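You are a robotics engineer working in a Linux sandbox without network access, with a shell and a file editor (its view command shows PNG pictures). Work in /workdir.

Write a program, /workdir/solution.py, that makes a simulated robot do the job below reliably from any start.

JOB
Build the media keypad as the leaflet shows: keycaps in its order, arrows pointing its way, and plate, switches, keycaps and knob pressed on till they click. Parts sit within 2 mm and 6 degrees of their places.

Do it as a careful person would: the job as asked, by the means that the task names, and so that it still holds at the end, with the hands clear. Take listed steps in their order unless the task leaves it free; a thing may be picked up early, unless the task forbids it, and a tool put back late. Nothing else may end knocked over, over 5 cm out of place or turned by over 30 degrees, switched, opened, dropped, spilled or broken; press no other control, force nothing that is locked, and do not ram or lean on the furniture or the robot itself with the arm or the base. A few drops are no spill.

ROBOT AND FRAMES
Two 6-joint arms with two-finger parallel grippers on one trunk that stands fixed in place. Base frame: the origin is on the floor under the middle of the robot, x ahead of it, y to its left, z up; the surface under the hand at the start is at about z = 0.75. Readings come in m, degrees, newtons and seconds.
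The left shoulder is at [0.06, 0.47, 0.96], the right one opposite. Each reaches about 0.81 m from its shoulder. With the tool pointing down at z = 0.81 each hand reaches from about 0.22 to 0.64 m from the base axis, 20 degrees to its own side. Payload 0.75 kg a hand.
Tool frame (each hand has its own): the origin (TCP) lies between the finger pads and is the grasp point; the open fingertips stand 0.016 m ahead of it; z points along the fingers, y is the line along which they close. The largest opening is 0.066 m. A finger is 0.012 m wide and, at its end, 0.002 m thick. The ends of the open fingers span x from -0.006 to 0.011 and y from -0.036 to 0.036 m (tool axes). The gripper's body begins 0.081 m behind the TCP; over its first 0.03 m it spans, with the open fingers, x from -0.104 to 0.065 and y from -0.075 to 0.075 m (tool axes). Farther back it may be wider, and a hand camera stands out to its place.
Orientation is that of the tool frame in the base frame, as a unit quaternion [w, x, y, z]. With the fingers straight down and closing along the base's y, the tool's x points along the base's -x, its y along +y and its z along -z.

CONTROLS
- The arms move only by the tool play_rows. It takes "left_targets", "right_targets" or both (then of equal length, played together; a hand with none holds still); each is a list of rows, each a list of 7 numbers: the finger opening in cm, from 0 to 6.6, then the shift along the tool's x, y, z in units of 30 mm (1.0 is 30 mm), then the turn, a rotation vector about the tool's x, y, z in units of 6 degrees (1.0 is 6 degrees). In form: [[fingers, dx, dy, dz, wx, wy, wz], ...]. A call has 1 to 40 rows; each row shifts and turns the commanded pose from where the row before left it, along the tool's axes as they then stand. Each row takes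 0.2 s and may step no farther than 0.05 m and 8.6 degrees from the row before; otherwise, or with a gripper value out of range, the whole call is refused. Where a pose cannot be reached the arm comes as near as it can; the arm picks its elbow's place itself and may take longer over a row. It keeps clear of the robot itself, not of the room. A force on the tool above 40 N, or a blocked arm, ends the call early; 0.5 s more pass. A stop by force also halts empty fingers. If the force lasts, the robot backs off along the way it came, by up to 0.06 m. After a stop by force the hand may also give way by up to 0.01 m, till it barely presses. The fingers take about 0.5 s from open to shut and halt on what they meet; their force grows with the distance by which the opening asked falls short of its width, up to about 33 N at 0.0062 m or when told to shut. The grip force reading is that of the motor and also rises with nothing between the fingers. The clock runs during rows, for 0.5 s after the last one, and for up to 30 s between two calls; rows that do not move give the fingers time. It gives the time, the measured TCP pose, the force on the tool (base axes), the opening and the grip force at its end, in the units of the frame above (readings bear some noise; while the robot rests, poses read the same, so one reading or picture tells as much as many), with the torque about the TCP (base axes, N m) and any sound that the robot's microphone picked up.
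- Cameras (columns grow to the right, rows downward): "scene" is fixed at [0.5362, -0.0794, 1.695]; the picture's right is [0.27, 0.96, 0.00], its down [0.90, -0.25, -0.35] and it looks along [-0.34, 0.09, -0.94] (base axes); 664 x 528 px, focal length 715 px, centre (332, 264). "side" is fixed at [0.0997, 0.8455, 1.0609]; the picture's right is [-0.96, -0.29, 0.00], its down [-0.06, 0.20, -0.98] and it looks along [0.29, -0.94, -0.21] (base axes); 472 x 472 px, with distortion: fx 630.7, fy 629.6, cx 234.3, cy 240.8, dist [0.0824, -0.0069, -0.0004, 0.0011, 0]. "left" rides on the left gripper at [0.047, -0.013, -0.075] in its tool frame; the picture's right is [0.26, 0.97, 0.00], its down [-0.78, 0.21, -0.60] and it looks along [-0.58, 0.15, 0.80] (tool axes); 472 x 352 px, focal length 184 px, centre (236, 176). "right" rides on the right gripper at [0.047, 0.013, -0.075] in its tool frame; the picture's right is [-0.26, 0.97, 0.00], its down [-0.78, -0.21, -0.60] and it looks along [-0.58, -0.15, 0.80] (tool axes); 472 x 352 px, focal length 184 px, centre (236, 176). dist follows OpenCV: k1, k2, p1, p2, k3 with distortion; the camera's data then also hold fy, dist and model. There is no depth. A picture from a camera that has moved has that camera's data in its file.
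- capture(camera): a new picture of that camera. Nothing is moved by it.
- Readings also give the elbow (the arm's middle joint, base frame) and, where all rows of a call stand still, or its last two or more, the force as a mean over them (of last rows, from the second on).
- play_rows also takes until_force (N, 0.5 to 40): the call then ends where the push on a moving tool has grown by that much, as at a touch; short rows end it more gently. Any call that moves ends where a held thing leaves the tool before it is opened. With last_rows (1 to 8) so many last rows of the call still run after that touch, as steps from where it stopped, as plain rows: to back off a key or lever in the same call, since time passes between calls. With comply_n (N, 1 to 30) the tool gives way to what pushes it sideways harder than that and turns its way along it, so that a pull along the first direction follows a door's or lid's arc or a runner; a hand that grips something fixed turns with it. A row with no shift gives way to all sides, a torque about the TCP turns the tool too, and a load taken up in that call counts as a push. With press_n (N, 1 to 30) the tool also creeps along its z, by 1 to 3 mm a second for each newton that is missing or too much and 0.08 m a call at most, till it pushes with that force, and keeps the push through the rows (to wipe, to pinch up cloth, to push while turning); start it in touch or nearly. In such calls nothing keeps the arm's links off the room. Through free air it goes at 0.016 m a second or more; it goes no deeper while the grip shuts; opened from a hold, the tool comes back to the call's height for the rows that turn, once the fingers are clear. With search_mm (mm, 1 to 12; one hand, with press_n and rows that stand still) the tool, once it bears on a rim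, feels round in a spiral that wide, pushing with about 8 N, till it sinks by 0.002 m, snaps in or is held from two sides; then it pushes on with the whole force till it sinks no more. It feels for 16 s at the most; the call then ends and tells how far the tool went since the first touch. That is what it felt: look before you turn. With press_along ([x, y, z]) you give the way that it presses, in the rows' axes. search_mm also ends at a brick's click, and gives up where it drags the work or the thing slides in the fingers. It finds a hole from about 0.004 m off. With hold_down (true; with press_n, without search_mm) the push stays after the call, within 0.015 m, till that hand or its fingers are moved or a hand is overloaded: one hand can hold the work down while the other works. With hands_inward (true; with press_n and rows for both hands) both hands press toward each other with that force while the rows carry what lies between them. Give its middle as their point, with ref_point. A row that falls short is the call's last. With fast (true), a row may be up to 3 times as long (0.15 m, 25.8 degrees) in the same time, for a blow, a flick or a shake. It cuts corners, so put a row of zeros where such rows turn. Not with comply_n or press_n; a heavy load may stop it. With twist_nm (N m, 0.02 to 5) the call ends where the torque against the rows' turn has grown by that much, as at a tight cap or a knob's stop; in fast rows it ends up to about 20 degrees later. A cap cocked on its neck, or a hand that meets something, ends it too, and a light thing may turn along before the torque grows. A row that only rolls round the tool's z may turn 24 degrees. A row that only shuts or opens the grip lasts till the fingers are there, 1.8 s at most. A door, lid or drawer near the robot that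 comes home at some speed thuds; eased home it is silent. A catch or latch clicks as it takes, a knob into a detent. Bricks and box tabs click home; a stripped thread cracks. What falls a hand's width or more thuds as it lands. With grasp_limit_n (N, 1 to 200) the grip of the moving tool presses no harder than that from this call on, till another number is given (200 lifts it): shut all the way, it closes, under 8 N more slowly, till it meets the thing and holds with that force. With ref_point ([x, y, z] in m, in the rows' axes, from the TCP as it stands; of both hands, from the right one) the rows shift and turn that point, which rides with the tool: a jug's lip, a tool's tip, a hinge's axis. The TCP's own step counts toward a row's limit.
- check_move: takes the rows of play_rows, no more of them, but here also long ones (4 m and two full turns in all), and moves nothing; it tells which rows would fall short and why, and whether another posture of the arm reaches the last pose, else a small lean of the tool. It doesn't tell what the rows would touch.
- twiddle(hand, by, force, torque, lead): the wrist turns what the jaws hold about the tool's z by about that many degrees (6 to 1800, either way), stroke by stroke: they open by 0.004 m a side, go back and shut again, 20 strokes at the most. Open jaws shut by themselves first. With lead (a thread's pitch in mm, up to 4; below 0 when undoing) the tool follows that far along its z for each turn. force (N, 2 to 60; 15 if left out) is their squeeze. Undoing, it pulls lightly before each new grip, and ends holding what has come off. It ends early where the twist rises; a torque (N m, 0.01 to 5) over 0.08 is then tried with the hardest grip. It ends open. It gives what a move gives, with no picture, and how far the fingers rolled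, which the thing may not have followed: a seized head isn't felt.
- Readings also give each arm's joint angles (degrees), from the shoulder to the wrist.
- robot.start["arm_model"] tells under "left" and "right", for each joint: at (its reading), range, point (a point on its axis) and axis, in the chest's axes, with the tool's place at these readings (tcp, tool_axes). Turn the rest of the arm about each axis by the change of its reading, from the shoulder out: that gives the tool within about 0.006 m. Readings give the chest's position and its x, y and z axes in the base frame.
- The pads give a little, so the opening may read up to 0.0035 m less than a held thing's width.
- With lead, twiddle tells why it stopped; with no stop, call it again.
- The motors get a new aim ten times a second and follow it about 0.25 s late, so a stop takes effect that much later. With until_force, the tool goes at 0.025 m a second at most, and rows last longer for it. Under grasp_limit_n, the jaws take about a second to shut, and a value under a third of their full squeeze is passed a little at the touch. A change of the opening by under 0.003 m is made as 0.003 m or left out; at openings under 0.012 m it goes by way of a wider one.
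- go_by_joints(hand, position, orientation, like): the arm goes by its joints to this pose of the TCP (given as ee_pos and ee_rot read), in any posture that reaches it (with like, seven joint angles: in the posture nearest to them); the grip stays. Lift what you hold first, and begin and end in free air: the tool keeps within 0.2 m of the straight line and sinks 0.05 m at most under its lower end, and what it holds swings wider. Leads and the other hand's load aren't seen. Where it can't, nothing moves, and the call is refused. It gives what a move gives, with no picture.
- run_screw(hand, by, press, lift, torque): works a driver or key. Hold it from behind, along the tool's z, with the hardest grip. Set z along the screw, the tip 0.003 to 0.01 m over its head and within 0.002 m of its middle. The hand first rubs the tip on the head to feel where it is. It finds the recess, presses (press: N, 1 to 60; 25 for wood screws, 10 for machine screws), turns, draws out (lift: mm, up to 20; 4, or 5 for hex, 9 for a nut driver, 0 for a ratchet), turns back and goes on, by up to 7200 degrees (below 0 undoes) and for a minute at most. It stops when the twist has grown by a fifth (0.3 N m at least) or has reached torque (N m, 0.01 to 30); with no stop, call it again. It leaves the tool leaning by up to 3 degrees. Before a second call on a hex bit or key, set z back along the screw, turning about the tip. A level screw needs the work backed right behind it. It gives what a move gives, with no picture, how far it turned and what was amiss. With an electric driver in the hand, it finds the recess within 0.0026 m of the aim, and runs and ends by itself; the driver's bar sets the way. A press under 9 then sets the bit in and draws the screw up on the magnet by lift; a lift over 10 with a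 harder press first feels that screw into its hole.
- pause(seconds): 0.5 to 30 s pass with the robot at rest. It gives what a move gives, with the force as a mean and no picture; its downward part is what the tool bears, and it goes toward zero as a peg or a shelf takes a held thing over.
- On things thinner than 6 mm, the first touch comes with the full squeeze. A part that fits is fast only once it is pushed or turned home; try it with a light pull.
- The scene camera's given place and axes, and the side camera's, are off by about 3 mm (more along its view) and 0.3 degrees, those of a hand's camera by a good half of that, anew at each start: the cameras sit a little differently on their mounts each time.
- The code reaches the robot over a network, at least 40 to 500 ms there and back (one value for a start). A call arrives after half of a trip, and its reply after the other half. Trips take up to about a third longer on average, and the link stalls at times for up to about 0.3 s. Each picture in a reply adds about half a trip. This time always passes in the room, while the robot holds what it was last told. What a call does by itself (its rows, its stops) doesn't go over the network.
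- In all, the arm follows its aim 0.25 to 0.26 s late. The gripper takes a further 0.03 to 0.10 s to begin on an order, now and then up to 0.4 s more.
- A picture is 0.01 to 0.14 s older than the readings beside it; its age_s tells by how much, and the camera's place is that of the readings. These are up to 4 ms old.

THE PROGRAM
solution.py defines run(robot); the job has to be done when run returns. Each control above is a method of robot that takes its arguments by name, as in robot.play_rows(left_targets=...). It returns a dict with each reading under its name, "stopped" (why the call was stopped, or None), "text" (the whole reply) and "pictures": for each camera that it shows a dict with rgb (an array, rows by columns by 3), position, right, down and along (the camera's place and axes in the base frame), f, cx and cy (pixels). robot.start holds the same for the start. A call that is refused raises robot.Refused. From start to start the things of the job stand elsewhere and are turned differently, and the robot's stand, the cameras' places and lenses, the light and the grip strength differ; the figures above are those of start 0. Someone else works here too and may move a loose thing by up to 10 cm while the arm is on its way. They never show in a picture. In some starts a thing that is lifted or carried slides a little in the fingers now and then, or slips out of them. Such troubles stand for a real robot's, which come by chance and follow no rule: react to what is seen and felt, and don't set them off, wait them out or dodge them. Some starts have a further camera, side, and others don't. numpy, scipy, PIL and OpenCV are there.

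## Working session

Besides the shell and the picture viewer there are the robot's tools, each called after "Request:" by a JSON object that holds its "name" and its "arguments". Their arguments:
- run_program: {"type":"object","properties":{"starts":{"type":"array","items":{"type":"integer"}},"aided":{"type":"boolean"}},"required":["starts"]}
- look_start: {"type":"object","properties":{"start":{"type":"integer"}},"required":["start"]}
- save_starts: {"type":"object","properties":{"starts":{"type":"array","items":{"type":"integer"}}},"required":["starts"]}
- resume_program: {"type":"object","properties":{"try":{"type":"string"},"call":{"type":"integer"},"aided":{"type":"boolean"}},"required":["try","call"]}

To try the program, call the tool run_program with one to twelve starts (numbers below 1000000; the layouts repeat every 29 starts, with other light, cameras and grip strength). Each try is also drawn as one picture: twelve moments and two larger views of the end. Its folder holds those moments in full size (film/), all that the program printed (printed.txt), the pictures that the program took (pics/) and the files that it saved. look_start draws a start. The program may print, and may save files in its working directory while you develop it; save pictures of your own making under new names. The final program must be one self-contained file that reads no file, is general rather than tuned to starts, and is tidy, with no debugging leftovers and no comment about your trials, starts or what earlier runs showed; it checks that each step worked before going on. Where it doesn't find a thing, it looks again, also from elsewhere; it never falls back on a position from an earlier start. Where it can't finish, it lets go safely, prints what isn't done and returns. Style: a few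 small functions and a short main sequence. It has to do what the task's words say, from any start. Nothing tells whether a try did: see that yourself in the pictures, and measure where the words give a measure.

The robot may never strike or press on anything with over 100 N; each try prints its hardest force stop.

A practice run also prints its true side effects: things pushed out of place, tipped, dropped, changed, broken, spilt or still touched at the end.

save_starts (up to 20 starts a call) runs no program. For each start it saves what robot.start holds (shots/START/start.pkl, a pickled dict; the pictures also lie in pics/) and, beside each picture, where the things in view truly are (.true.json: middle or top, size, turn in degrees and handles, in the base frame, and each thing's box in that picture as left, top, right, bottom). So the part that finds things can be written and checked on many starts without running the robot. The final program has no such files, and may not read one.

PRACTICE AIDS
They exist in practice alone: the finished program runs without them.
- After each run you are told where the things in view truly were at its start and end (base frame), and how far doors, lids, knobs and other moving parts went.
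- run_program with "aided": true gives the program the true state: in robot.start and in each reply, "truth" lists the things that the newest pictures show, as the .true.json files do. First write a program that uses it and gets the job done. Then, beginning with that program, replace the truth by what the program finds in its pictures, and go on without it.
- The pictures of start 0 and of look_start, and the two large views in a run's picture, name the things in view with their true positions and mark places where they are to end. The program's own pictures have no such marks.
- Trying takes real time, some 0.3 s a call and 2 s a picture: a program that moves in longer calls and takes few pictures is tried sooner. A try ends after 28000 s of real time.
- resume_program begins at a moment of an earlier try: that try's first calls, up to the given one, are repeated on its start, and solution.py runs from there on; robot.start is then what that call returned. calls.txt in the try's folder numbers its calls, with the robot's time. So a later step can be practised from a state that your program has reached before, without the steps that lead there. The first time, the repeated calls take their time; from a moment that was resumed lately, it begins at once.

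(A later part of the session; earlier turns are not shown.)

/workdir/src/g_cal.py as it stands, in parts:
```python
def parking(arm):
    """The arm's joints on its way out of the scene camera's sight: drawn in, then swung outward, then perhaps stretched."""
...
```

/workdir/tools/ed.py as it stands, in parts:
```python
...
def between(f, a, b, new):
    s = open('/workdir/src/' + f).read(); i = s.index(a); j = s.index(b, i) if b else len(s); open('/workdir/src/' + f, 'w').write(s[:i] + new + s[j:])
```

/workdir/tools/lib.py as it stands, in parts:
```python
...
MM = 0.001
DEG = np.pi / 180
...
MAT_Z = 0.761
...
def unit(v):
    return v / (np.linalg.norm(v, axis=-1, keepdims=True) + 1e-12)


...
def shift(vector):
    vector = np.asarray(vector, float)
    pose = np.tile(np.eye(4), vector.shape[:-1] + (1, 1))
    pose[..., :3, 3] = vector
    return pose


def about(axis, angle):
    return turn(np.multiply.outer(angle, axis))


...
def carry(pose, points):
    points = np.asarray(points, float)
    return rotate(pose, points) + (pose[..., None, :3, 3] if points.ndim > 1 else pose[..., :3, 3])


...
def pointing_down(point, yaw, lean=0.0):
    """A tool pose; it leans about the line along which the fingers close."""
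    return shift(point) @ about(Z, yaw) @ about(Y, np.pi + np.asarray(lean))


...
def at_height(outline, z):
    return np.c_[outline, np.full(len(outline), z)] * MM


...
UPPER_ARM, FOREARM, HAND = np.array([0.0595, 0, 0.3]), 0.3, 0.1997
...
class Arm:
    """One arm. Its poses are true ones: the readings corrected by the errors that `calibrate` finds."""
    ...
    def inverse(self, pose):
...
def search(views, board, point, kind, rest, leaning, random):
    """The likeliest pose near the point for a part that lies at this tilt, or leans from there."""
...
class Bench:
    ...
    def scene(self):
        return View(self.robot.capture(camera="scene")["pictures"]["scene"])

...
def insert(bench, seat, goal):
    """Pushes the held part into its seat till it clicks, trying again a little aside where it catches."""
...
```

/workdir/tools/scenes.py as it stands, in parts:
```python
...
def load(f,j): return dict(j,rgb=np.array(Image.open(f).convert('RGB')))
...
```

```bash
cd /workdir; cat src/l_build.py
```

```text
# ---------------------------------------------------------------- moving the long parts

CIRCUIT_SEAT, PLATE_SEAT, PLATE_REST, PIN_TOP = 19.2, 20.6, 21.5, 25
ASIDE = np.array([(0, 0), (0, 0), (0, 0), (1, 0), (-1, 0), (0, 1), (0, -1), (1.5, 1), (-1.5, -1), (1.5, -1), (-1.5, 1)]) * MM


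def lower(arm, goal, entry):
    """Lowers the held part, which meets its counterpart `entry` mm above the goal; gives by how many mm it misses."""
    arm.settle(raised(goal, entry + 2.5), -Z)
    for height in np.linspace(entry - 2, -1, 2 if entry < 8 else 4):
        arm.slide(raised(goal, height), 1.5 * MM)
        miss = (arm.pose - goal)[:3, 3] / MM
        if miss[2] > height + 5:
            break
    return miss


def look_along(bench, part, tool, height):
    """A picture of the whole length of a long part, with the hand turned as `tool` is if that can be."""
    arm, level = bench.use(bench.left), flat(*carry(part.pose, np.median(part.edges[:, 2]) * Z), yaw_of(part.pose))
    poses = np.concatenate([level @ QUARTER_TURNS @ gripping(height, x=x) for x in (-38, -18, 2)])
    arm.grip = 62 * MM
    travel(arm, poses[np.argmin(strain(arm, poses) - 20 * poses[:, :3, 0] @ tool[:3, 0] + np.repeat([0, 4, 8], 4))], bench.relief())
    return arm.look()


def measure_big(bench, part, tool):
    view = look_along(bench, part, tool, 30)
    (pose, quality), (_, reversed_quality) = [locate(view, part.edges, guess, (3, 3, 1, 0.3, 0.6, 1)) for guess in part.pose @ HALF_TURNS]
    if quality < max(0.3, reversed_quality - 0.08):
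        part.lost = True
        raise Trouble(f"the {part.name} is no longer where it was")
    part.pose = pose


def fit_leaning(far, close, part):
    """The pose and its quality for a part whose height and tilt the far view left open."""
    height, roll, pitch = np.mgrid[-5:26:5, -15:16:15, -12:13:4].reshape(3, -1)
    ray = far.pose[:3, 3] - part.pose[:3, 3]
    guesses = shift(np.outer(height, ray / ray[2] * MM)) @ part.pose @ turn(np.c_[roll, pitch, 0 * roll] * DEG)
    return max([refine([close], part.edges, guess @ half_turn, (2, 2, 2, 5, 2, 1.5)) for guess in guesses for half_turn in HALF_TURNS],
               key=lambda fit: fit[1])


def find_big(bench, part):
    """Finds a long part that fell or was moved: roughly from afar, then with the hand camera."""
    fits = []
    for view in overviews(bench, [bench.left]):
        bench.note_big(view, part)
        fits.append(fit_leaning(view, look_along(bench, part, part.pose, 50), part))
        part.pose, quality = max(fits, key=lambda fit: fit[1])
        if quality > 0.5:
            break
    part.lost = False


def lay_down(bench, part, place, entry=6):
    """Lays the held long part on the place, trying again a little aside where it catches."""
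    arm = bench.left
    travel(arm, raised(place @ inv(arm.held), 25), bench.relief(without=part))
    for aside in ASIDE:
        arm.slide(raised(place @ inv(arm.held), entry + 7))
        arm.check_hold()
        pose, _ = locate(arm.look(), part.edges, arm.pose @ arm.held, (2.5, 1, 1.5, 1, 2, 1))
        arm.held = inv(arm.pose) @ pose
        goal = place @ shift([*aside, 0]) @ inv(arm.held)
        if lower(arm, goal, entry)[2] < entry / 2 + 0.5:
            break
    arm.release()
    part.pose, part.lost = place, False
    arm.slide(backed(goal, 35))


def take_big(bench, part, places, base=None, by_handle=False):
    """Lifts a long part for the handiest of these places, which lie on the part `base` if one is given; gives that place."""
    arm, frame, steps = bench.left, lambda: base.pose if base else np.eye(4), np.arange(-2, 3)
    x, width, hold = part.handle if by_handle else (0, part.width, part.hold)
    if by_handle:
        grasps = shift(x * MM * X) @ QUARTER_TURNS[1::2] @ gripping(hold, 10 * steps[:, None] * DEG)
    else:
        grasps = HALF_TURNS @ shift(15 * steps[:, None, None] * MM * X) @ gripping(hold)
    grasps = grasps.reshape(-1, 4, 4)
    costs = effort(arm, raised(part.pose @ grasps, 5), bench.relief(without=part), (width + 12) * MM).clip(0, 99) + np.repeat(steps, 2) ** 2
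    costs = costs + strain(arm, part.pose @ grasps) + strain(arm, frame() @ places[:, None] @ grasps)
    if costs.min() == np.inf:
        raise Trouble(f"the left hand cannot get at the {part.name}")
    place, grasp = np.unravel_index(np.argmin(costs), costs.shape)
    place, grasp = places[place], grasps[grasp]
    if base:
        measure_big(bench, base, base.pose @ place @ grasp)
    measure_big(bench, part, part.pose @ grasp)
    arm.grip, goal = (width + 12) * MM, part.pose @ grasp
    travel(arm, backed(goal, APPROACH), bench.relief())
    arm.slide(backed(goal, 16))
    arm.settle(backed(goal, 10), goal[:3, 2], MM)
    arm.slide(goal, 3 * MM)
    part.lost = True
    arm.take(part, part.pose, width, np.array([x, 0, hold + 2]) * MM)
    arm.slide(raised(arm.pose, 40))
    return frame() @ place


def draw_keypad_near(bench):
    """Moves the keypad if the left hand could not work well on all of it."""
    keypad, far = bench.keypad, lambda poses: gap(carry(poses, at_height(oblong(110, 1), 0)), bench.left.shoulder).max(-1)
    if far(keypad.pose) > 0.56:
        x, y, yaw = np.mgrid[-200:100:8, -70:71:8, 0:180:15].reshape(3, -1)
        places = bench.board @ shift(np.c_[x, y, 0 * x] * MM) @ about(Z, yaw * DEG)
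        body = carry(places, at_height(np.vstack([along_outline(oblong(160, y), 8) for y in (1, 24, 46)]), 1))
        room = bench.relief(without=keypad).room(body) - 99 * (off_board(bench.board, body).max(1) > 0)
        cost = np.maximum(far(places) - 0.52, 0) / 0.005 + 16 * np.exp(-room / 3) + gap(places[:, :3, 3], keypad.pose[:3, 3]) / 0.05
        if room[np.argmin(cost)] >= 2:
            lay_down(bench, keypad, take_big(bench, keypad, places[np.argmin(cost)] @ HALF_TURNS))


def tip_off(bench):
    """Tilts the keypad over the mat and turns it round, so that whatever lies loose on it slides off."""
    arm, keypad = bench.left, bench.keypad
    place = take_big(bench, keypad, keypad.pose[None])
    spots = carry(bench.board, at_height(np.c_[-200:151:25] * [1, 0], 125))
    q = arm.joints_for(shift(spots)[:, None] @ about(Z, YAWS * DEG) @ pointing_down(0 * Z, 0, 70 * DEG))
    sweeps = np.linspace(q * [1, 1, 1, 1, 1, 0] - 150 * DEG * np.eye(6)[5], q * [1, 1, 1, 1, 1, 0] + 150 * DEG * np.eye(6)[5], 9)
    relief, points = bench.relief(without=keypad), np.vstack([hand_points(arm.width), carry(arm.held, keypad.corners)])
    room = relief.room(carry(raised(arm.true_pose(sweeps), -10), points)).min(0)
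    slack = np.minimum(q - LOWEST, HIGHEST - q)[..., :5].min(-1)
    apart = gap(spots[:, None], carry(place, keypad.corners)).min(1, keepdims=True)
    worth = np.where((room >= 5) & (slack > 0), np.minimum(apart, 0.12) + np.minimum(slack, 15 * DEG) / 20, -np.inf)
    if worth.max() > 0:
        sweep = sweeps[:, *np.unravel_index(np.argmax(worth), worth.shape)]
        travel(arm, raised(shift(arm.true_pose(sweep[4])[:3, 3] - arm.pose[:3, 3]) @ arm.pose, -50), relief)
        travel(arm, arm.true_pose(sweep[4]), relief)
        arm.play(arm.aim_for(sweep[[0, -1, 4]]))
    lay_down(bench, keypad, place)
    keypad.littered = False
    bench.survey()


def back_on_stands(bench, part):
    if not part.on_stands():
        lay_down(bench, part, take_big(bench, part, part.home @ HALF_TURNS, by_handle=True))


def put_on_pins(bench, part, base, places, entry):
    """Takes the part from its stands and lays it over the case's pins, at one of these places on the base."""
    place = take_big(bench, part, places, base)
    lay_down(bench, part, place, entry)
    measure_big(bench, part, bench.left.pose)
    if not part.lies_at(place):
        raise Trouble(f"the {part.name} does not lie on its pins")


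# ---------------------------------------------------------------- building the keypad

def push_till_click(arm, most):
    """Pushes down harder and harder till it clicks, with up to about `most` newtons."""
    rest, clicks = arm.joints, arm.clicks
    with suppress(Stopped):
        for force in range(14, most + 1, 6):
            if arm.clicks == clicks:
                arm.push(rest, force, 3)
    arm.push(rest, 0)


def hover(arm, top, width):
    """Holds the fingertips, this far apart, over a spot; gives the tool's pose at which they touch it."""
    poses = top @ HALF_TURNS @ gripping(0)
    goal = poses[np.argmin(abs(arm.joints_for(poses) - arm.joints).max(1))]
    arm.slide(raised(goal, 14))
    arm.set_grip(width * MM)
    return goal


def press_on(arm, top, width):
    """Presses on this spot with the fingertips till it clicks."""
    goal, clicks = hover(arm, top, width), arm.clicks
    arm.settle(raised(goal, 7), -Z)
    arm.slide(goal, 2 * MM)
    if arm.clicks == clicks:
        push_till_click(arm, 56)
    arm.slide(raised(goal, 20))


def lifted(edges, height, x=0):
    return edges + np.pad([x * MM, 0, height * MM], (0, 10))


def fit_circuit_board(bench):
    back_on_stands(bench, bench.circuit)
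    draw_keypad_near(bench)
    put_on_pins(bench, bench.circuit, bench.keypad, raised(HALF_TURNS, CIRCUIT_SEAT), PIN_TOP - CIRCUIT_SEAT)


def fit_plate(bench):
    arm, (plate, circuit, keypad) = bench.left, bench.big
    if not arm.clicks:
        back_on_stands(bench, plate)
        measure_big(bench, circuit, arm.pose)
        if not circuit.lies_at(raised(keypad.pose @ HALF_TURNS, CIRCUIT_SEAT)):
            fit_circuit_board(bench)
        put_on_pins(bench, plate, circuit, raised(HALF_TURNS[:1], PLATE_REST - CIRCUIT_SEAT), PIN_TOP - PLATE_REST)
        press_on(arm, raised(plate.pose, 5), 28)
    if not arm.clicks:
        raise Trouble("the plate did not click")
    keypad.name, keypad.pose, keypad.edges = "keypad", raised(plate.pose, -PLATE_REST), lifted(PLATE_EDGES, PLATE_SEAT)
    keypad.blocks += [(oblong(160, 46), PLATE_SEAT + 5), (disc(16, KNOB_X), CIRCUIT_SEAT + 20)]
    bench.big = [keypad]


def line_up(bench, seat, goal):
    """Holds the part over its seat and looks at both; gives a better goal for the tool."""
    arm, keypad = bench.left, bench.keypad
    arm.slide(raised(goal, arm.part.entry + 6))
    view = arm.look()
    measure_held(arm, view)
    view.hide(carry(inv(arm.true_mount()) @ arm.held, arm.part.corners))
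    pose, quality = locate(view, keypad.edges, keypad.pose, (2, 2, 0.5, 0.4, 0.4, 1), keypad.pose @ seat)
    if quality < 0.25:
        keypad.lost = True
        raise Trouble("the keypad is no longer where it was")
    keypad.pose = pose
    for tool in seated_tools(bench, seat):
        if tool[:3, 0] @ goal[:3, 0] > 0.8:
            return tool
    raise Trouble(f"the {arm.part.name} has turned in the fingers")


def insert(bench, seat, goal):
    """Pushes the held part into its seat till it clicks, trying again a little aside where it catches."""
    arm, keypad, kind, at_first = bench.left, bench.keypad, bench.left.part, bench.left.clicks
    travel(arm, raised(goal, kind.entry + 20), bench.relief(without=keypad))
    for aside in ASIDE:
        goal, clicks = line_up(bench, seat, goal), arm.clicks
        *beside, above = lower(arm, shift(rotate(keypad.pose, np.r_[aside, 0])) @ goal, kind.entry)
        if above < 3 and np.hypot(*beside) < 2 or arm.clicks > clicks:
            break
    else:
        raise Trouble(f"the {kind.name} would not go in")
    if arm.clicks == clicks:
        push_till_click(arm, 32)
    arm.release()
    arm.slide(raised(goal, 22))
    if arm.clicks == clicks:
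        press_on(arm, raised(keypad.pose @ seat, kind.top), kind.width - 10)
    if arm.clicks == at_first:
        raise Trouble(f"the {kind.name} did not click")


def put_right(bench, kind, seat):
    """Clears the keypad of loose parts. If one has stayed in the seat, presses it home; tells whether one has."""
    arm, keypad = bench.left, bench.keypad
    tip_off(bench)
    measure_big(bench, keypad, keypad.pose @ gripping(0))
    top = raised(keypad.pose @ seat, kind.top)
    goal, clicks = hover(arm, top, kind.width - 10), arm.clicks
    height = lower(arm, raised(goal, -5.5), 10)[2] - 5.5
    if height < -4:
        arm.slide(raised(goal, 20))
        return False
    press_on(arm, top, kind.width - 10)
    if arm.clicks == clicks and height > 1.5:
        raise Trouble(f"something sticks in the seat of the {kind.name}")
    return True


def fit_small(bench, kind, x):
    keypad, seat = bench.keypad, shift(np.array([x, 0, kind.seat]) * MM)
    try:
        draw_keypad_near(bench)
        if not (keypad.littered and put_right(bench, kind, seat)):
            insert(bench, seat, fetch(bench, kind, seat))
    except Trouble as trouble:
        above = min(gap(arm.pose[:3, 3], carry(keypad.pose, keypad.corners)).min() for arm in bench.arms) < 45 * MM
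        keypad.littered |= isinstance(trouble, Missing) or above and not keypad.lost
        raise
    own = lifted(kind.edges, kind.seat, x)
    covered = (abs(keypad.edges[:, :2] / MM - [x, 0]) < kind.width / 2 + 0.5).all(1)
    keypad.edges = np.vstack([keypad.edges[~covered], own[own[:, 2] > (PLATE_SEAT + 5.1) * MM]])
    keypad.blocks.append((oblong(kind.width, x=x), kind.seat + kind.corners[:, 2].max() / MM))


# ---------------------------------------------------------------- the whole job

def free_hands(bench):
    """Lifts both hands clear and puts down what they hold."""
    for arm in bench.arms:
        if arm.part and not arm.holds():
            arm.release()
        arm.slide(raised(arm.pose, 30))
        if isinstance(arm.part, Big):
            lay_down(bench, arm.part, arm.part.pose)
        elif arm.part:
            set_down(bench, arm)


def recover(bench):
    free_hands(bench)
    for part in bench.big:
        if part.lost:
            find_big(bench, part)
    bench.survey()


def attempt(bench, step, arguments, tries=8):
    """Does the step; after any trouble it frees the hands, looks at everything anew and tries again."""
    for tried in range(1, tries + 1):
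        try:
            if tried > 1 and step is not Bench.get_ready:
                recover(bench)
            return step(bench, *arguments)
        except Trouble:
            if tried == tries:
                raise


def run(robot):
    bench = Bench(robot)
    steps = [("finding the parts", Bench.get_ready), ("the circuit board", fit_circuit_board), ("the plate", fit_plate)]
    steps += [(f"switch {number}", fit_small, SWITCH, x) for number, x in enumerate(KEY_X, 1)]
    steps += [(f"the {kind.name}", fit_small, kind, x) for kind, x in zip(KEYCAPS + [KNOB], [*KEY_X, KNOB_X])]
    for done, (_, step, *arguments) in enumerate(steps):
        try:
            attempt(bench, step, arguments)
        except Trouble as trouble:
            print(f"Stopped, as {trouble}. Not done:", ", ".join(name for name, *_ in steps[done:]))
            if not done:
                return
            with suppress(Trouble):
                free_hands(bench)
            break
    with suppress(Trouble):
        bench.park(*bench.arms)
```

```bash
cd /workdir; cat tools/t_park.py; cat tools/t_fb4.py; cat tools/ed.py; cat exp/trace.py; cat exp/drop.py exp/e22.py
```

```text
from dv import *
import glob,json,re
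cams={}
for f in sorted(glob.glob('/workdir/runs/*/pics/00*_scene.json'))+sorted(glob.glob('/workdir/shots/*/pics/*scene.json')):
    cams[int(re.search(r'(?:start|shots/)(\d+)',f)[1])]=np.array(json.load(open(f))['position'])
st=pickle.load(open('/workdir/shots/0/start.pkl','rb')); r=types.SimpleNamespace(start=st)
def options(arm,eye):
    swings,reaches=np.array([(s,r) for r in (.18,.3,.42) for s in range(0,166,15) if r<.2 or s>=75]).T
    swings=swings*DEG*np.sign(arm.shoulder[1])
    poses = shift(arm.shoulder) @ about(Z, swings) @ pointing_down(np.outer(reaches, X) + 0.04 * Z, 0)
    elbows = carry(shift(arm.shoulder) @ about(Z, swings) @ about(Y, arm.inverse(poses)[:, 1]), UPPER_ARM)
    wr=carry(poses,-HAND*Z)
    pts=np.concatenate([np.linspace(arm.shoulder+0*elbows,elbows,6),np.linspace(elbows,wr,6),np.linspace(wr,poses[:,:3,3],5)])
    rad=np.r_[[.05]*12,.06,.08,.11,.08,.05]
    sights = unit(at_height(np.mgrid[230:581:30, -280:481:30].reshape(2, -1).T, MAT_Z / MM) - eye)
    d=pts[:,:,None]-eye
    hid=((np.linalg.norm(np.cross(d, sights), axis=-1) < rad[:,None,None])&((d*sights).sum(-1)>-rad[:,None,None]/2)).any(0).mean(-1)
    return swings,reaches,hid
for n,eye in sorted(cams.items()):
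    out='';bad=0
    for h in ('left','right'):
        s,rr,hid=options(Arm(r,h),eye); i=np.argmin(hid+.01*abs(s)+.1*rr); old=np.flatnonzero((abs(s)<1.6)&((rr<.2)|(rr>.4)&(abs(s)>1.5)))
        out+=' %s %d %.2f hid %.2f (old %.2f)'%(h,round(s[i]/DEG),rr[i],hid[i],hid[old].min()); bad|=hid[old].min()>.02 or abs(s[i])>1.6 or rr[i]>.2
    if bad: print(n,eye,out)
print('---')
for el in (28,35,45):
    out='el %d:'%el
    for az in range(-180,180,10):
        eye=np.array([.35,.08,.76])+np.array([np.cos(el*DEG)*np.cos(az*DEG),np.cos(el*DEG)*np.sin(az*DEG),np.sin(el*DEG)])
        for h in ('left','right'):
            s,rr,hid=options(Arm(r,h),eye); i=np.argmin(hid+.01*abs(s)+.1*rr)
            if hid[i]>.01 or rr[i]>.2 or abs(s[i])>1.6: out+=' az%d %s(%d %.2f h%.2f)'%(az,h[0],round(s[i]/DEG),rr[i],hid[i])
    print(out)
from dv import *
import glob,re
from multiprocessing import Pool
st=pickle.load(open('/workdir/shots/0/start.pkl','rb'))
jobs=[]
for r in sys.argv[1:]:
  for d in sorted(glob.glob(f'/workdir/runs/{r}*')):
    if not glob.glob(d+'/ck*.pkl') or '62' in d: continue
    P=pickle.load(open(d+'/pics.pkl','rb')); names=re.findall(r'> find_big #\d+ t\d+ +(\w+)',open(d+'/out.txt').read()); seen=set()
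    I=[i for i,p in enumerate(P[:-1]) if p[0]=='scene' and P[i+1][7]!='scene' and P[i+1][0] in('survey','find_big')]
    for i,name in zip(I,names):
        t=[t for t in P[i][5] if {'plate':'switch plate'}.get(name,name) in t['name']]
        if t and name!='case' and t[0]['tilt']<45 and name!='keypad':
            t=t[0]; key=(name,round(t['centre'][0]*100),round(t['centre'][1]*100),round(t['tilt']/4))
            if key not in seen: seen.add(key); jobs.append((d,i,name,t,P[i],P[i+1]))
def one(j):
    d,i,name,t,sc,cl=j; S=pickle.load(open(sorted(glob.glob(d+'/ck*.pkl'),key=lambda f:(len(f),f))[0],'rb'))
    b=Bench(types.SimpleNamespace(start=st)); b.board=S['board']; b.leaflet=S['leaflet']
    for p,q in zip((b.circuit,b.plate,b.keypad),S['parts']): p.pose,p.home=q['pose'],q['home']
    part=b.plate if name=='plate' else b.circuit; part.lost=True
    if name=='plate': b.circuit.pose=raised(b.keypad.pose,19)
    v=View(sc[1]); t0=time.process_time(); b.note_big(v,part)
    e=lambda p:'%s T%d y%d'%(((carry(p,[0,0,.01 if name!='plate' else .0025])-t['centre'])*1000).round(),tilt_of(p)/DEG,wrap(yaw_of(p)-t['yaw']*DEG)/DEG)
    out='%s %d %s T%d scene %s'%(d[14:].replace('_start','/'),i,name,t['tilt'],e(part.pose))
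    a=b.left; a.width=cl[4]; close=View(cl[1],cl[2],[carry(inv(cl[2])@cl[3],finger_corners(s,cl[4])) for s in(-1,1)])
    p,q=fit_leaning(v,close,part)
    return out+' close %s q%.2f %.0fs'%(e(p),q,time.process_time()-t0)
for l in Pool(2).imap(one,jobs): print(l)
def sub(f, a, b):
    s = open('/workdir/src/' + f).read(); assert s.count(a) == 1, (f, a, s.count(a)); open('/workdir/src/' + f, 'w').write(s.replace(a, b))
def between(f, a, b, new):
    s = open('/workdir/src/' + f).read(); i = s.index(a); j = s.index(b, i) if b else len(s); open('/workdir/src/' + f, 'w').write(s[:i] + new + s[j:])
import pickle, sys, time, traceback, functools
np.set_printoptions(precision=2, suppress=True, linewidth=200)
OUT = open('out.txt', 'w', buffering=1); DEPTH = [0]; PICS = []; MOVES = []; STATE = dict(troubles=0, cap=2600, most=9, tag='')
class Enough(Exception): pass
def say(*a): print(' ' * DEPTH[0], *a, file=OUT)
def fmt(T): return '[%s]' % ' '.join('%.1f' % v for v in np.r_[T[:3, 3] / MM, rotation_vector(T) / DEG])
def brief(v):
    if isinstance(v, (Kind, Big)): return v.name
    if isinstance(v, Arm): return v.side
    if isinstance(v, Thing): return 'Thing(%s %s%s)' % (v.kind and v.kind.name, (v.point / MM).round(), '' if v.pose is None else ' T%d' % (tilt_of(v.pose) / DEG))
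    if isinstance(v, np.ndarray): return fmt(v) if v.shape == (4, 4) else str(v.round(1)) if v.shape == (3,) else str(v.shape)
    if isinstance(v, float): return '%.3f' % v
    if isinstance(v, tuple): return ' '.join(map(brief, v))
    return '' if isinstance(v, (Bench, View, Relief, list)) else str(v)
class Spy:
    def __init__(s, robot): s.r = robot; s.n = 0; s.t = 0; s.truth = None; s.start = robot.start; s.Refused = robot.Refused
    def __getattr__(s, name):
        def call(**k):
            if s.n > STATE['cap'] or STATE['troubles'] > STATE['most']: raise Enough('enough')
            try: r = getattr(s.r, name)(**k)
            except s.Refused as e: s.n += 1; say('!! refused', name, str(e)[:150]); raise
            s.n += 1; s.t = r.get('time', s.t)
            if name == 'capture':
                s.truth = r.get('truth'); s.pic = r['pictures'][k['camera']]
                if k['camera'] == 'scene': PICS.append(('scene', s.pic, camera_pose(s.pic), None, None, s.truth, [], 'scene'))
            odd = [l for l in r['text'].split('\n') if 'heard' in l or 'short' in l]
            if odd or r.get('stopped'): say('!!', s.n, odd, r.get('stopped'), r.get('left_wrist_force'))
            return r
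        return call
def traced(name, owner=None):
    f = getattr(owner, name) if owner else globals()[name]
    @functools.wraps(f)
    def g(*a, **k):
        say('>', name, '#%d t%.0f' % (SPY.n, SPY.t), brief(tuple(x for x in a if not isinstance(x, np.ndarray)))); DEPTH[0] += 1; STATE['tag'] = name
        if name in CHECKPOINTS: checkpoint(a[0])
        try: r = f(*a, **k)
        except Trouble as e:
            if not hasattr(e, 'said'): say('TROUBLE', e); print('#%d' % SPY.n, e); e.said = 1; STATE['troubles'] += 1
            raise
        finally: DEPTH[0] -= 1
        if r is not None: say('<', name, brief(r))
        elif name == 'inspect': say('<', brief(a[1]), a[1] in a[0].loose)
        elif name == 'survey': say('<', ' '.join(str((t.point[:2] / MM).round()) + PAINTS[np.argmax(t.paints[:-1])][:3] for t in a[0].loose))
        return r
    setattr(owner, name, g) if owner else globals().__setitem__(name, g)
CHECKPOINTS = ('fit_small', 'fit_plate', 'fit_circuit_board')
def checkpoint(b):
    idx = lambda k: KINDS.index(k) if k else None
    pickle.dump(dict(arms=[{k: v for k, v in vars(a).items() if k not in ('robot', 'part')} for a in b.arms], board=b.board, leaflet=b.leaflet,
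        parts=[vars(p) for p in (b.circuit, b.plate, b.keypad)], big=[p.name for p in b.big], loose=[(t.point, t.paints, idx(t.kind), t.pose) for t in b.loose]), open('ck%d.pkl' % SPY.n, 'wb'))
def restore(robot, name):
    S = pickle.load(open('/workdir/runs/' + name, 'rb')); b = Bench.__new__(Bench); b.robot = robot
    b.arms = b.left, b.right = Arm.__new__(Arm), Arm.__new__(Arm)
    for a, d in zip(b.arms, S['arms']): vars(a).update(d); a.robot = robot; a.part = None; a.read(robot.start)
    b.board, b.leaflet = S['board'], S['leaflet']; parts = b.circuit, b.plate, b.keypad = [Big(**d) for d in S['parts']]; b.big = [p for p in parts if p.name in S['big']]
    b.loose = [Thing(p, q, None if k is None else KINDS[k], T) for p, q, k, T in S['loose']]
    return b
for n in '''inspect look_over_table pick_up set_down choose_grasp choose_any_grasp move_into_the_open make_room measure_big find_big lay_down move_big put_on_pins
 back_on_stands press_on lower fit_circuit_board fit_plate insert fit_small calibrate recover free_hands put_right tip_off take_big turn_over'''.split():
    if n in globals(): traced(n)
traced('survey', Bench); traced('get_ready', Bench)
locate_ = locate
def locate(view, edges, guess, spread, frame=None):
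    pose, q = locate_(view, edges, guess, spread, frame); who = sys._getframe(1).f_code.co_name
    say(who, 'pic%d q%.2f' % (len(PICS) - 1, q), fmt(inv(guess) @ pose)); PICS[-1][6].append((edges, guess, pose))
    return pose, q
readings_ = readings
def readings(views, *a):
    r = readings_(views, *a); s = sorted(r, key=lambda x: -x[0]); say('pic%d' % (len(PICS) - 1), ' | '.join('%s %.2f T%d' % (k.name[:6], s, tilt_of(p) / DEG) for s, k, p in s[:5]))
    if r: PICS[-1][6].append((s[0][1].edges, s[0][2], s[0][2]))
    return r
look_ = Arm.look
def look(a):
    v = look_(a); PICS.append((STATE.get('tag'), SPY.pic, v.pose, a.pose, a.width, SPY.truth, [], a.side)); return v
Arm.look = look
slide_ = Arm.slide
def slide(a, goal, step=15 * MM):
    slide_(a, goal, step)
    if step < 4 * MM: say('slide', fmt(inv(goal) @ a.pose), 'F', a.force)
Arm.slide = slide
settle_ = Arm.settle
def settle(a, goal, *r):
    n = SPY.n; settle_(a, goal, *r); say('settle', SPY.n - n, fmt(inv(goal) @ a.pose))
Arm.settle = settle
push_ = Arm.push
def push(a, rest, force, rows=4):
    push_(a, rest, force, rows); say('push', force, fmt(inv(a.true_pose(rest)) @ a.pose), 'F', a.force)
Arm.push = push
grip_ = Arm.set_grip
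def set_grip(a, width, **k):
    grip_(a, width, **k)
    if width == 0: say('width', a.width)
Arm.set_grip = set_grip
main_ = run
def run(robot):
    global SPY
    SPY = Spy(robot)
    try: globals().get('main', main_)(SPY)
    except (Trouble, Enough) as e: print('GAVE UP', e)
    except Exception: say(traceback.format_exc()); print(traceback.format_exc().strip().split('\n')[-1])
    say('end #%d t%.0f cpu %.0f pics %d' % (SPY.n, SPY.t, time.process_time(), len(PICS))); print('end #%d' % SPY.n)
    pickle.dump(PICS, open('pics.pkl', 'wb'))
import os, re
START = int(re.search(r'start(\d+)', os.getcwd())[1]); RNG = np.random.default_rng(START); COUNT = {}
travel_ = travel
def travel(arm, goal, relief):
    who = sys._getframe(1).f_code.co_name; name = arm.part and arm.part.name
    if who in ('insert', 'lay_down') and name:
        COUNT[name] = COUNT.get(name, 0) + 1
        if DROPS.get(name) == COUNT[name]:
            if who == 'insert':
                travel_(arm, goal @ shift([RNG.uniform(-25, 25) * MM * (RNG.random() < .7), RNG.normal() * 5 * MM, 0]), relief)
                arm.slide(raised(arm.pose, -RNG.uniform(0, 14)))
            else:
                arm.play([arm.aim_for(arm.joints + RNG.uniform(.3, 1) * (arm.joints_for(goal) - arm.joints))])
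            arm.grip = arm.width + 10 * MM; arm.play([arm.aim] * 2); say('DROPPED', name)
            raise Stopped('dropped ' + name)
    travel_(arm, goal, relief)
DROPS = {'circuit board': 1, 'plate': 1} if START % 3 else {'plate': 1}
if START in (62, 222, 227, 236, 226): DROPS = {'plate': 1}
def fit_small(*a): raise Enough('done')
STATE['most'] = 7
```

```bash
cd /workdir; cp -r src bak/src_1305; cat > /tmp/e.py <<'EOF'
import sys; sys.path.insert(0,'/workdir/tools')
from ed import *
between('g_cal.py','def parking','def calibrate','''def parking(arm):
    """The arm's joints when it is drawn in, and when it is then swung outward, out of the scene camera's sight."""
    eye, swings = np.array(arm.robot.start["pictures"]["scene"]["position"]), np.sign(arm.shoulder[1]) * np.arange(0, 121, 15) * DEG
    bases = shift(arm.shoulder) @ about(Z, swings)
    poses = bases @ pointing_down([0.18, 0, 0.04], 0)
    stops = arm.inverse(poses)
    elbows, wrists = carry(bases @ about(Y, stops[:, 1]), UPPER_ARM), carry(poses, -HAND * Z)
    limbs = np.linspace([bases[:, :3, 3], elbows, wrists], [elbows, wrists, poses[:, :3, 3]], 5, axis=1).reshape(15, -1, 1, 3) - eye
    radii = np.r_[[0.05] * 5, [0.04] * 5, 0.06, 0.08, 0.11, 0.08, 0.05][:, None, None]
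    sights = unit(at_height(np.mgrid[230:581:30, -280:481:30].reshape(2, -1).T, MAT_Z / MM) - eye)
    hidden = ((np.linalg.norm(np.cross(limbs, sights), axis=-1) < radii) & ((limbs * sights).sum(-1) > 0)).any(0).mean(-1)
    return stops[0], stops[np.argmin(hidden + 0.01 * abs(swings))]


''')
EOF
python3 /tmp/e.py; python3 tools/build.py >/dev/null; cat tools/build.py; cat tools/dv.py; cat > tools/t_park.py <<'EOF'
from dv import *
import glob,json,re
cams={}
for f in sorted(glob.glob('/workdir/runs/*/pics/00*_scene.json'))+sorted(glob.glob('/workdir/shots/*/pics/*scene.json')):
    cams[int(re.search(r'(?:start|shots/)(\d+)',f)[1])]=np.array(json.load(open(f))['position'])
st=pickle.load(open('/workdir/shots/0/start.pkl','rb')); r=types.SimpleNamespace(start=st)
for n,eye in sorted(cams.items()):
    st['pictures']['scene']['position']=eye
    s=[round(parking(Arm(r,h))[1][0]/DEG) for h in ('left','right')]
    if abs(np.array(s)).max()>60 or eye[2]<1.45: print(n,eye,s)
print(len(cams))
EOF
cd tools; python3 t_park.py
```

```text
import sys,glob
src=''.join(open(f).read() for f in sorted(glob.glob('/workdir/src/*.py')))
open('/workdir/tools/lib.py','w').write(src)
if len(sys.argv)>1 and sys.argv[1]!='-':
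    src+='\n\n'+''.join(open(f).read()+'\n' for f in sys.argv[1:])
open('/workdir/solution.py','w').write(src)
from lib import *
import pickle,types,sys,time
from mont import mont
np.set_printoptions(precision=2,suppress=True,linewidth=170)
def arms(log):
    A={}
    for h in ('left','right'):
        A[h]=Arm(types.SimpleNamespace(start=log['start']),h); A[h].error=log['err'][h]
    return A
def bgr(v): return np.ascontiguousarray(v.image[...,::-1].clip(0,255).astype(np.uint8))
def zoom(pic,c,r,size):
    s=size/(2*r); M=np.array([[s,0,-s*(c[0]-.5-r)-.5],[0,s,-s*(c[1]-.5-r)-.5]])
    im=cv2.warpAffine(np.ascontiguousarray(pic[...,::-1]).clip(0,255).astype(np.uint8),M,(size,size),flags=cv2.INTER_CUBIC)
    return im,lambda p:(np.asarray(p)-c+r)*s
def dots(im,P,col=(255,0,255),r=1):
    for p in P: cv2.circle(im,(int(p[0]*8-4),int(p[1]*8-4)),r*8,col,-1,cv2.LINE_AA,3)
15 [-0.1  -0.34  1.42] [0, 0]
22 [0.14 0.69 1.46] [90, 0]
62 [ 0.07 -0.71  1.24] [0, -105]
222 [0.16 0.74 1.46] [90, 0]
227 [ 0.67 -0.51  1.44] [0, 0]
236 [ 0.68 -0.56  1.37] [0, 0]
136
```

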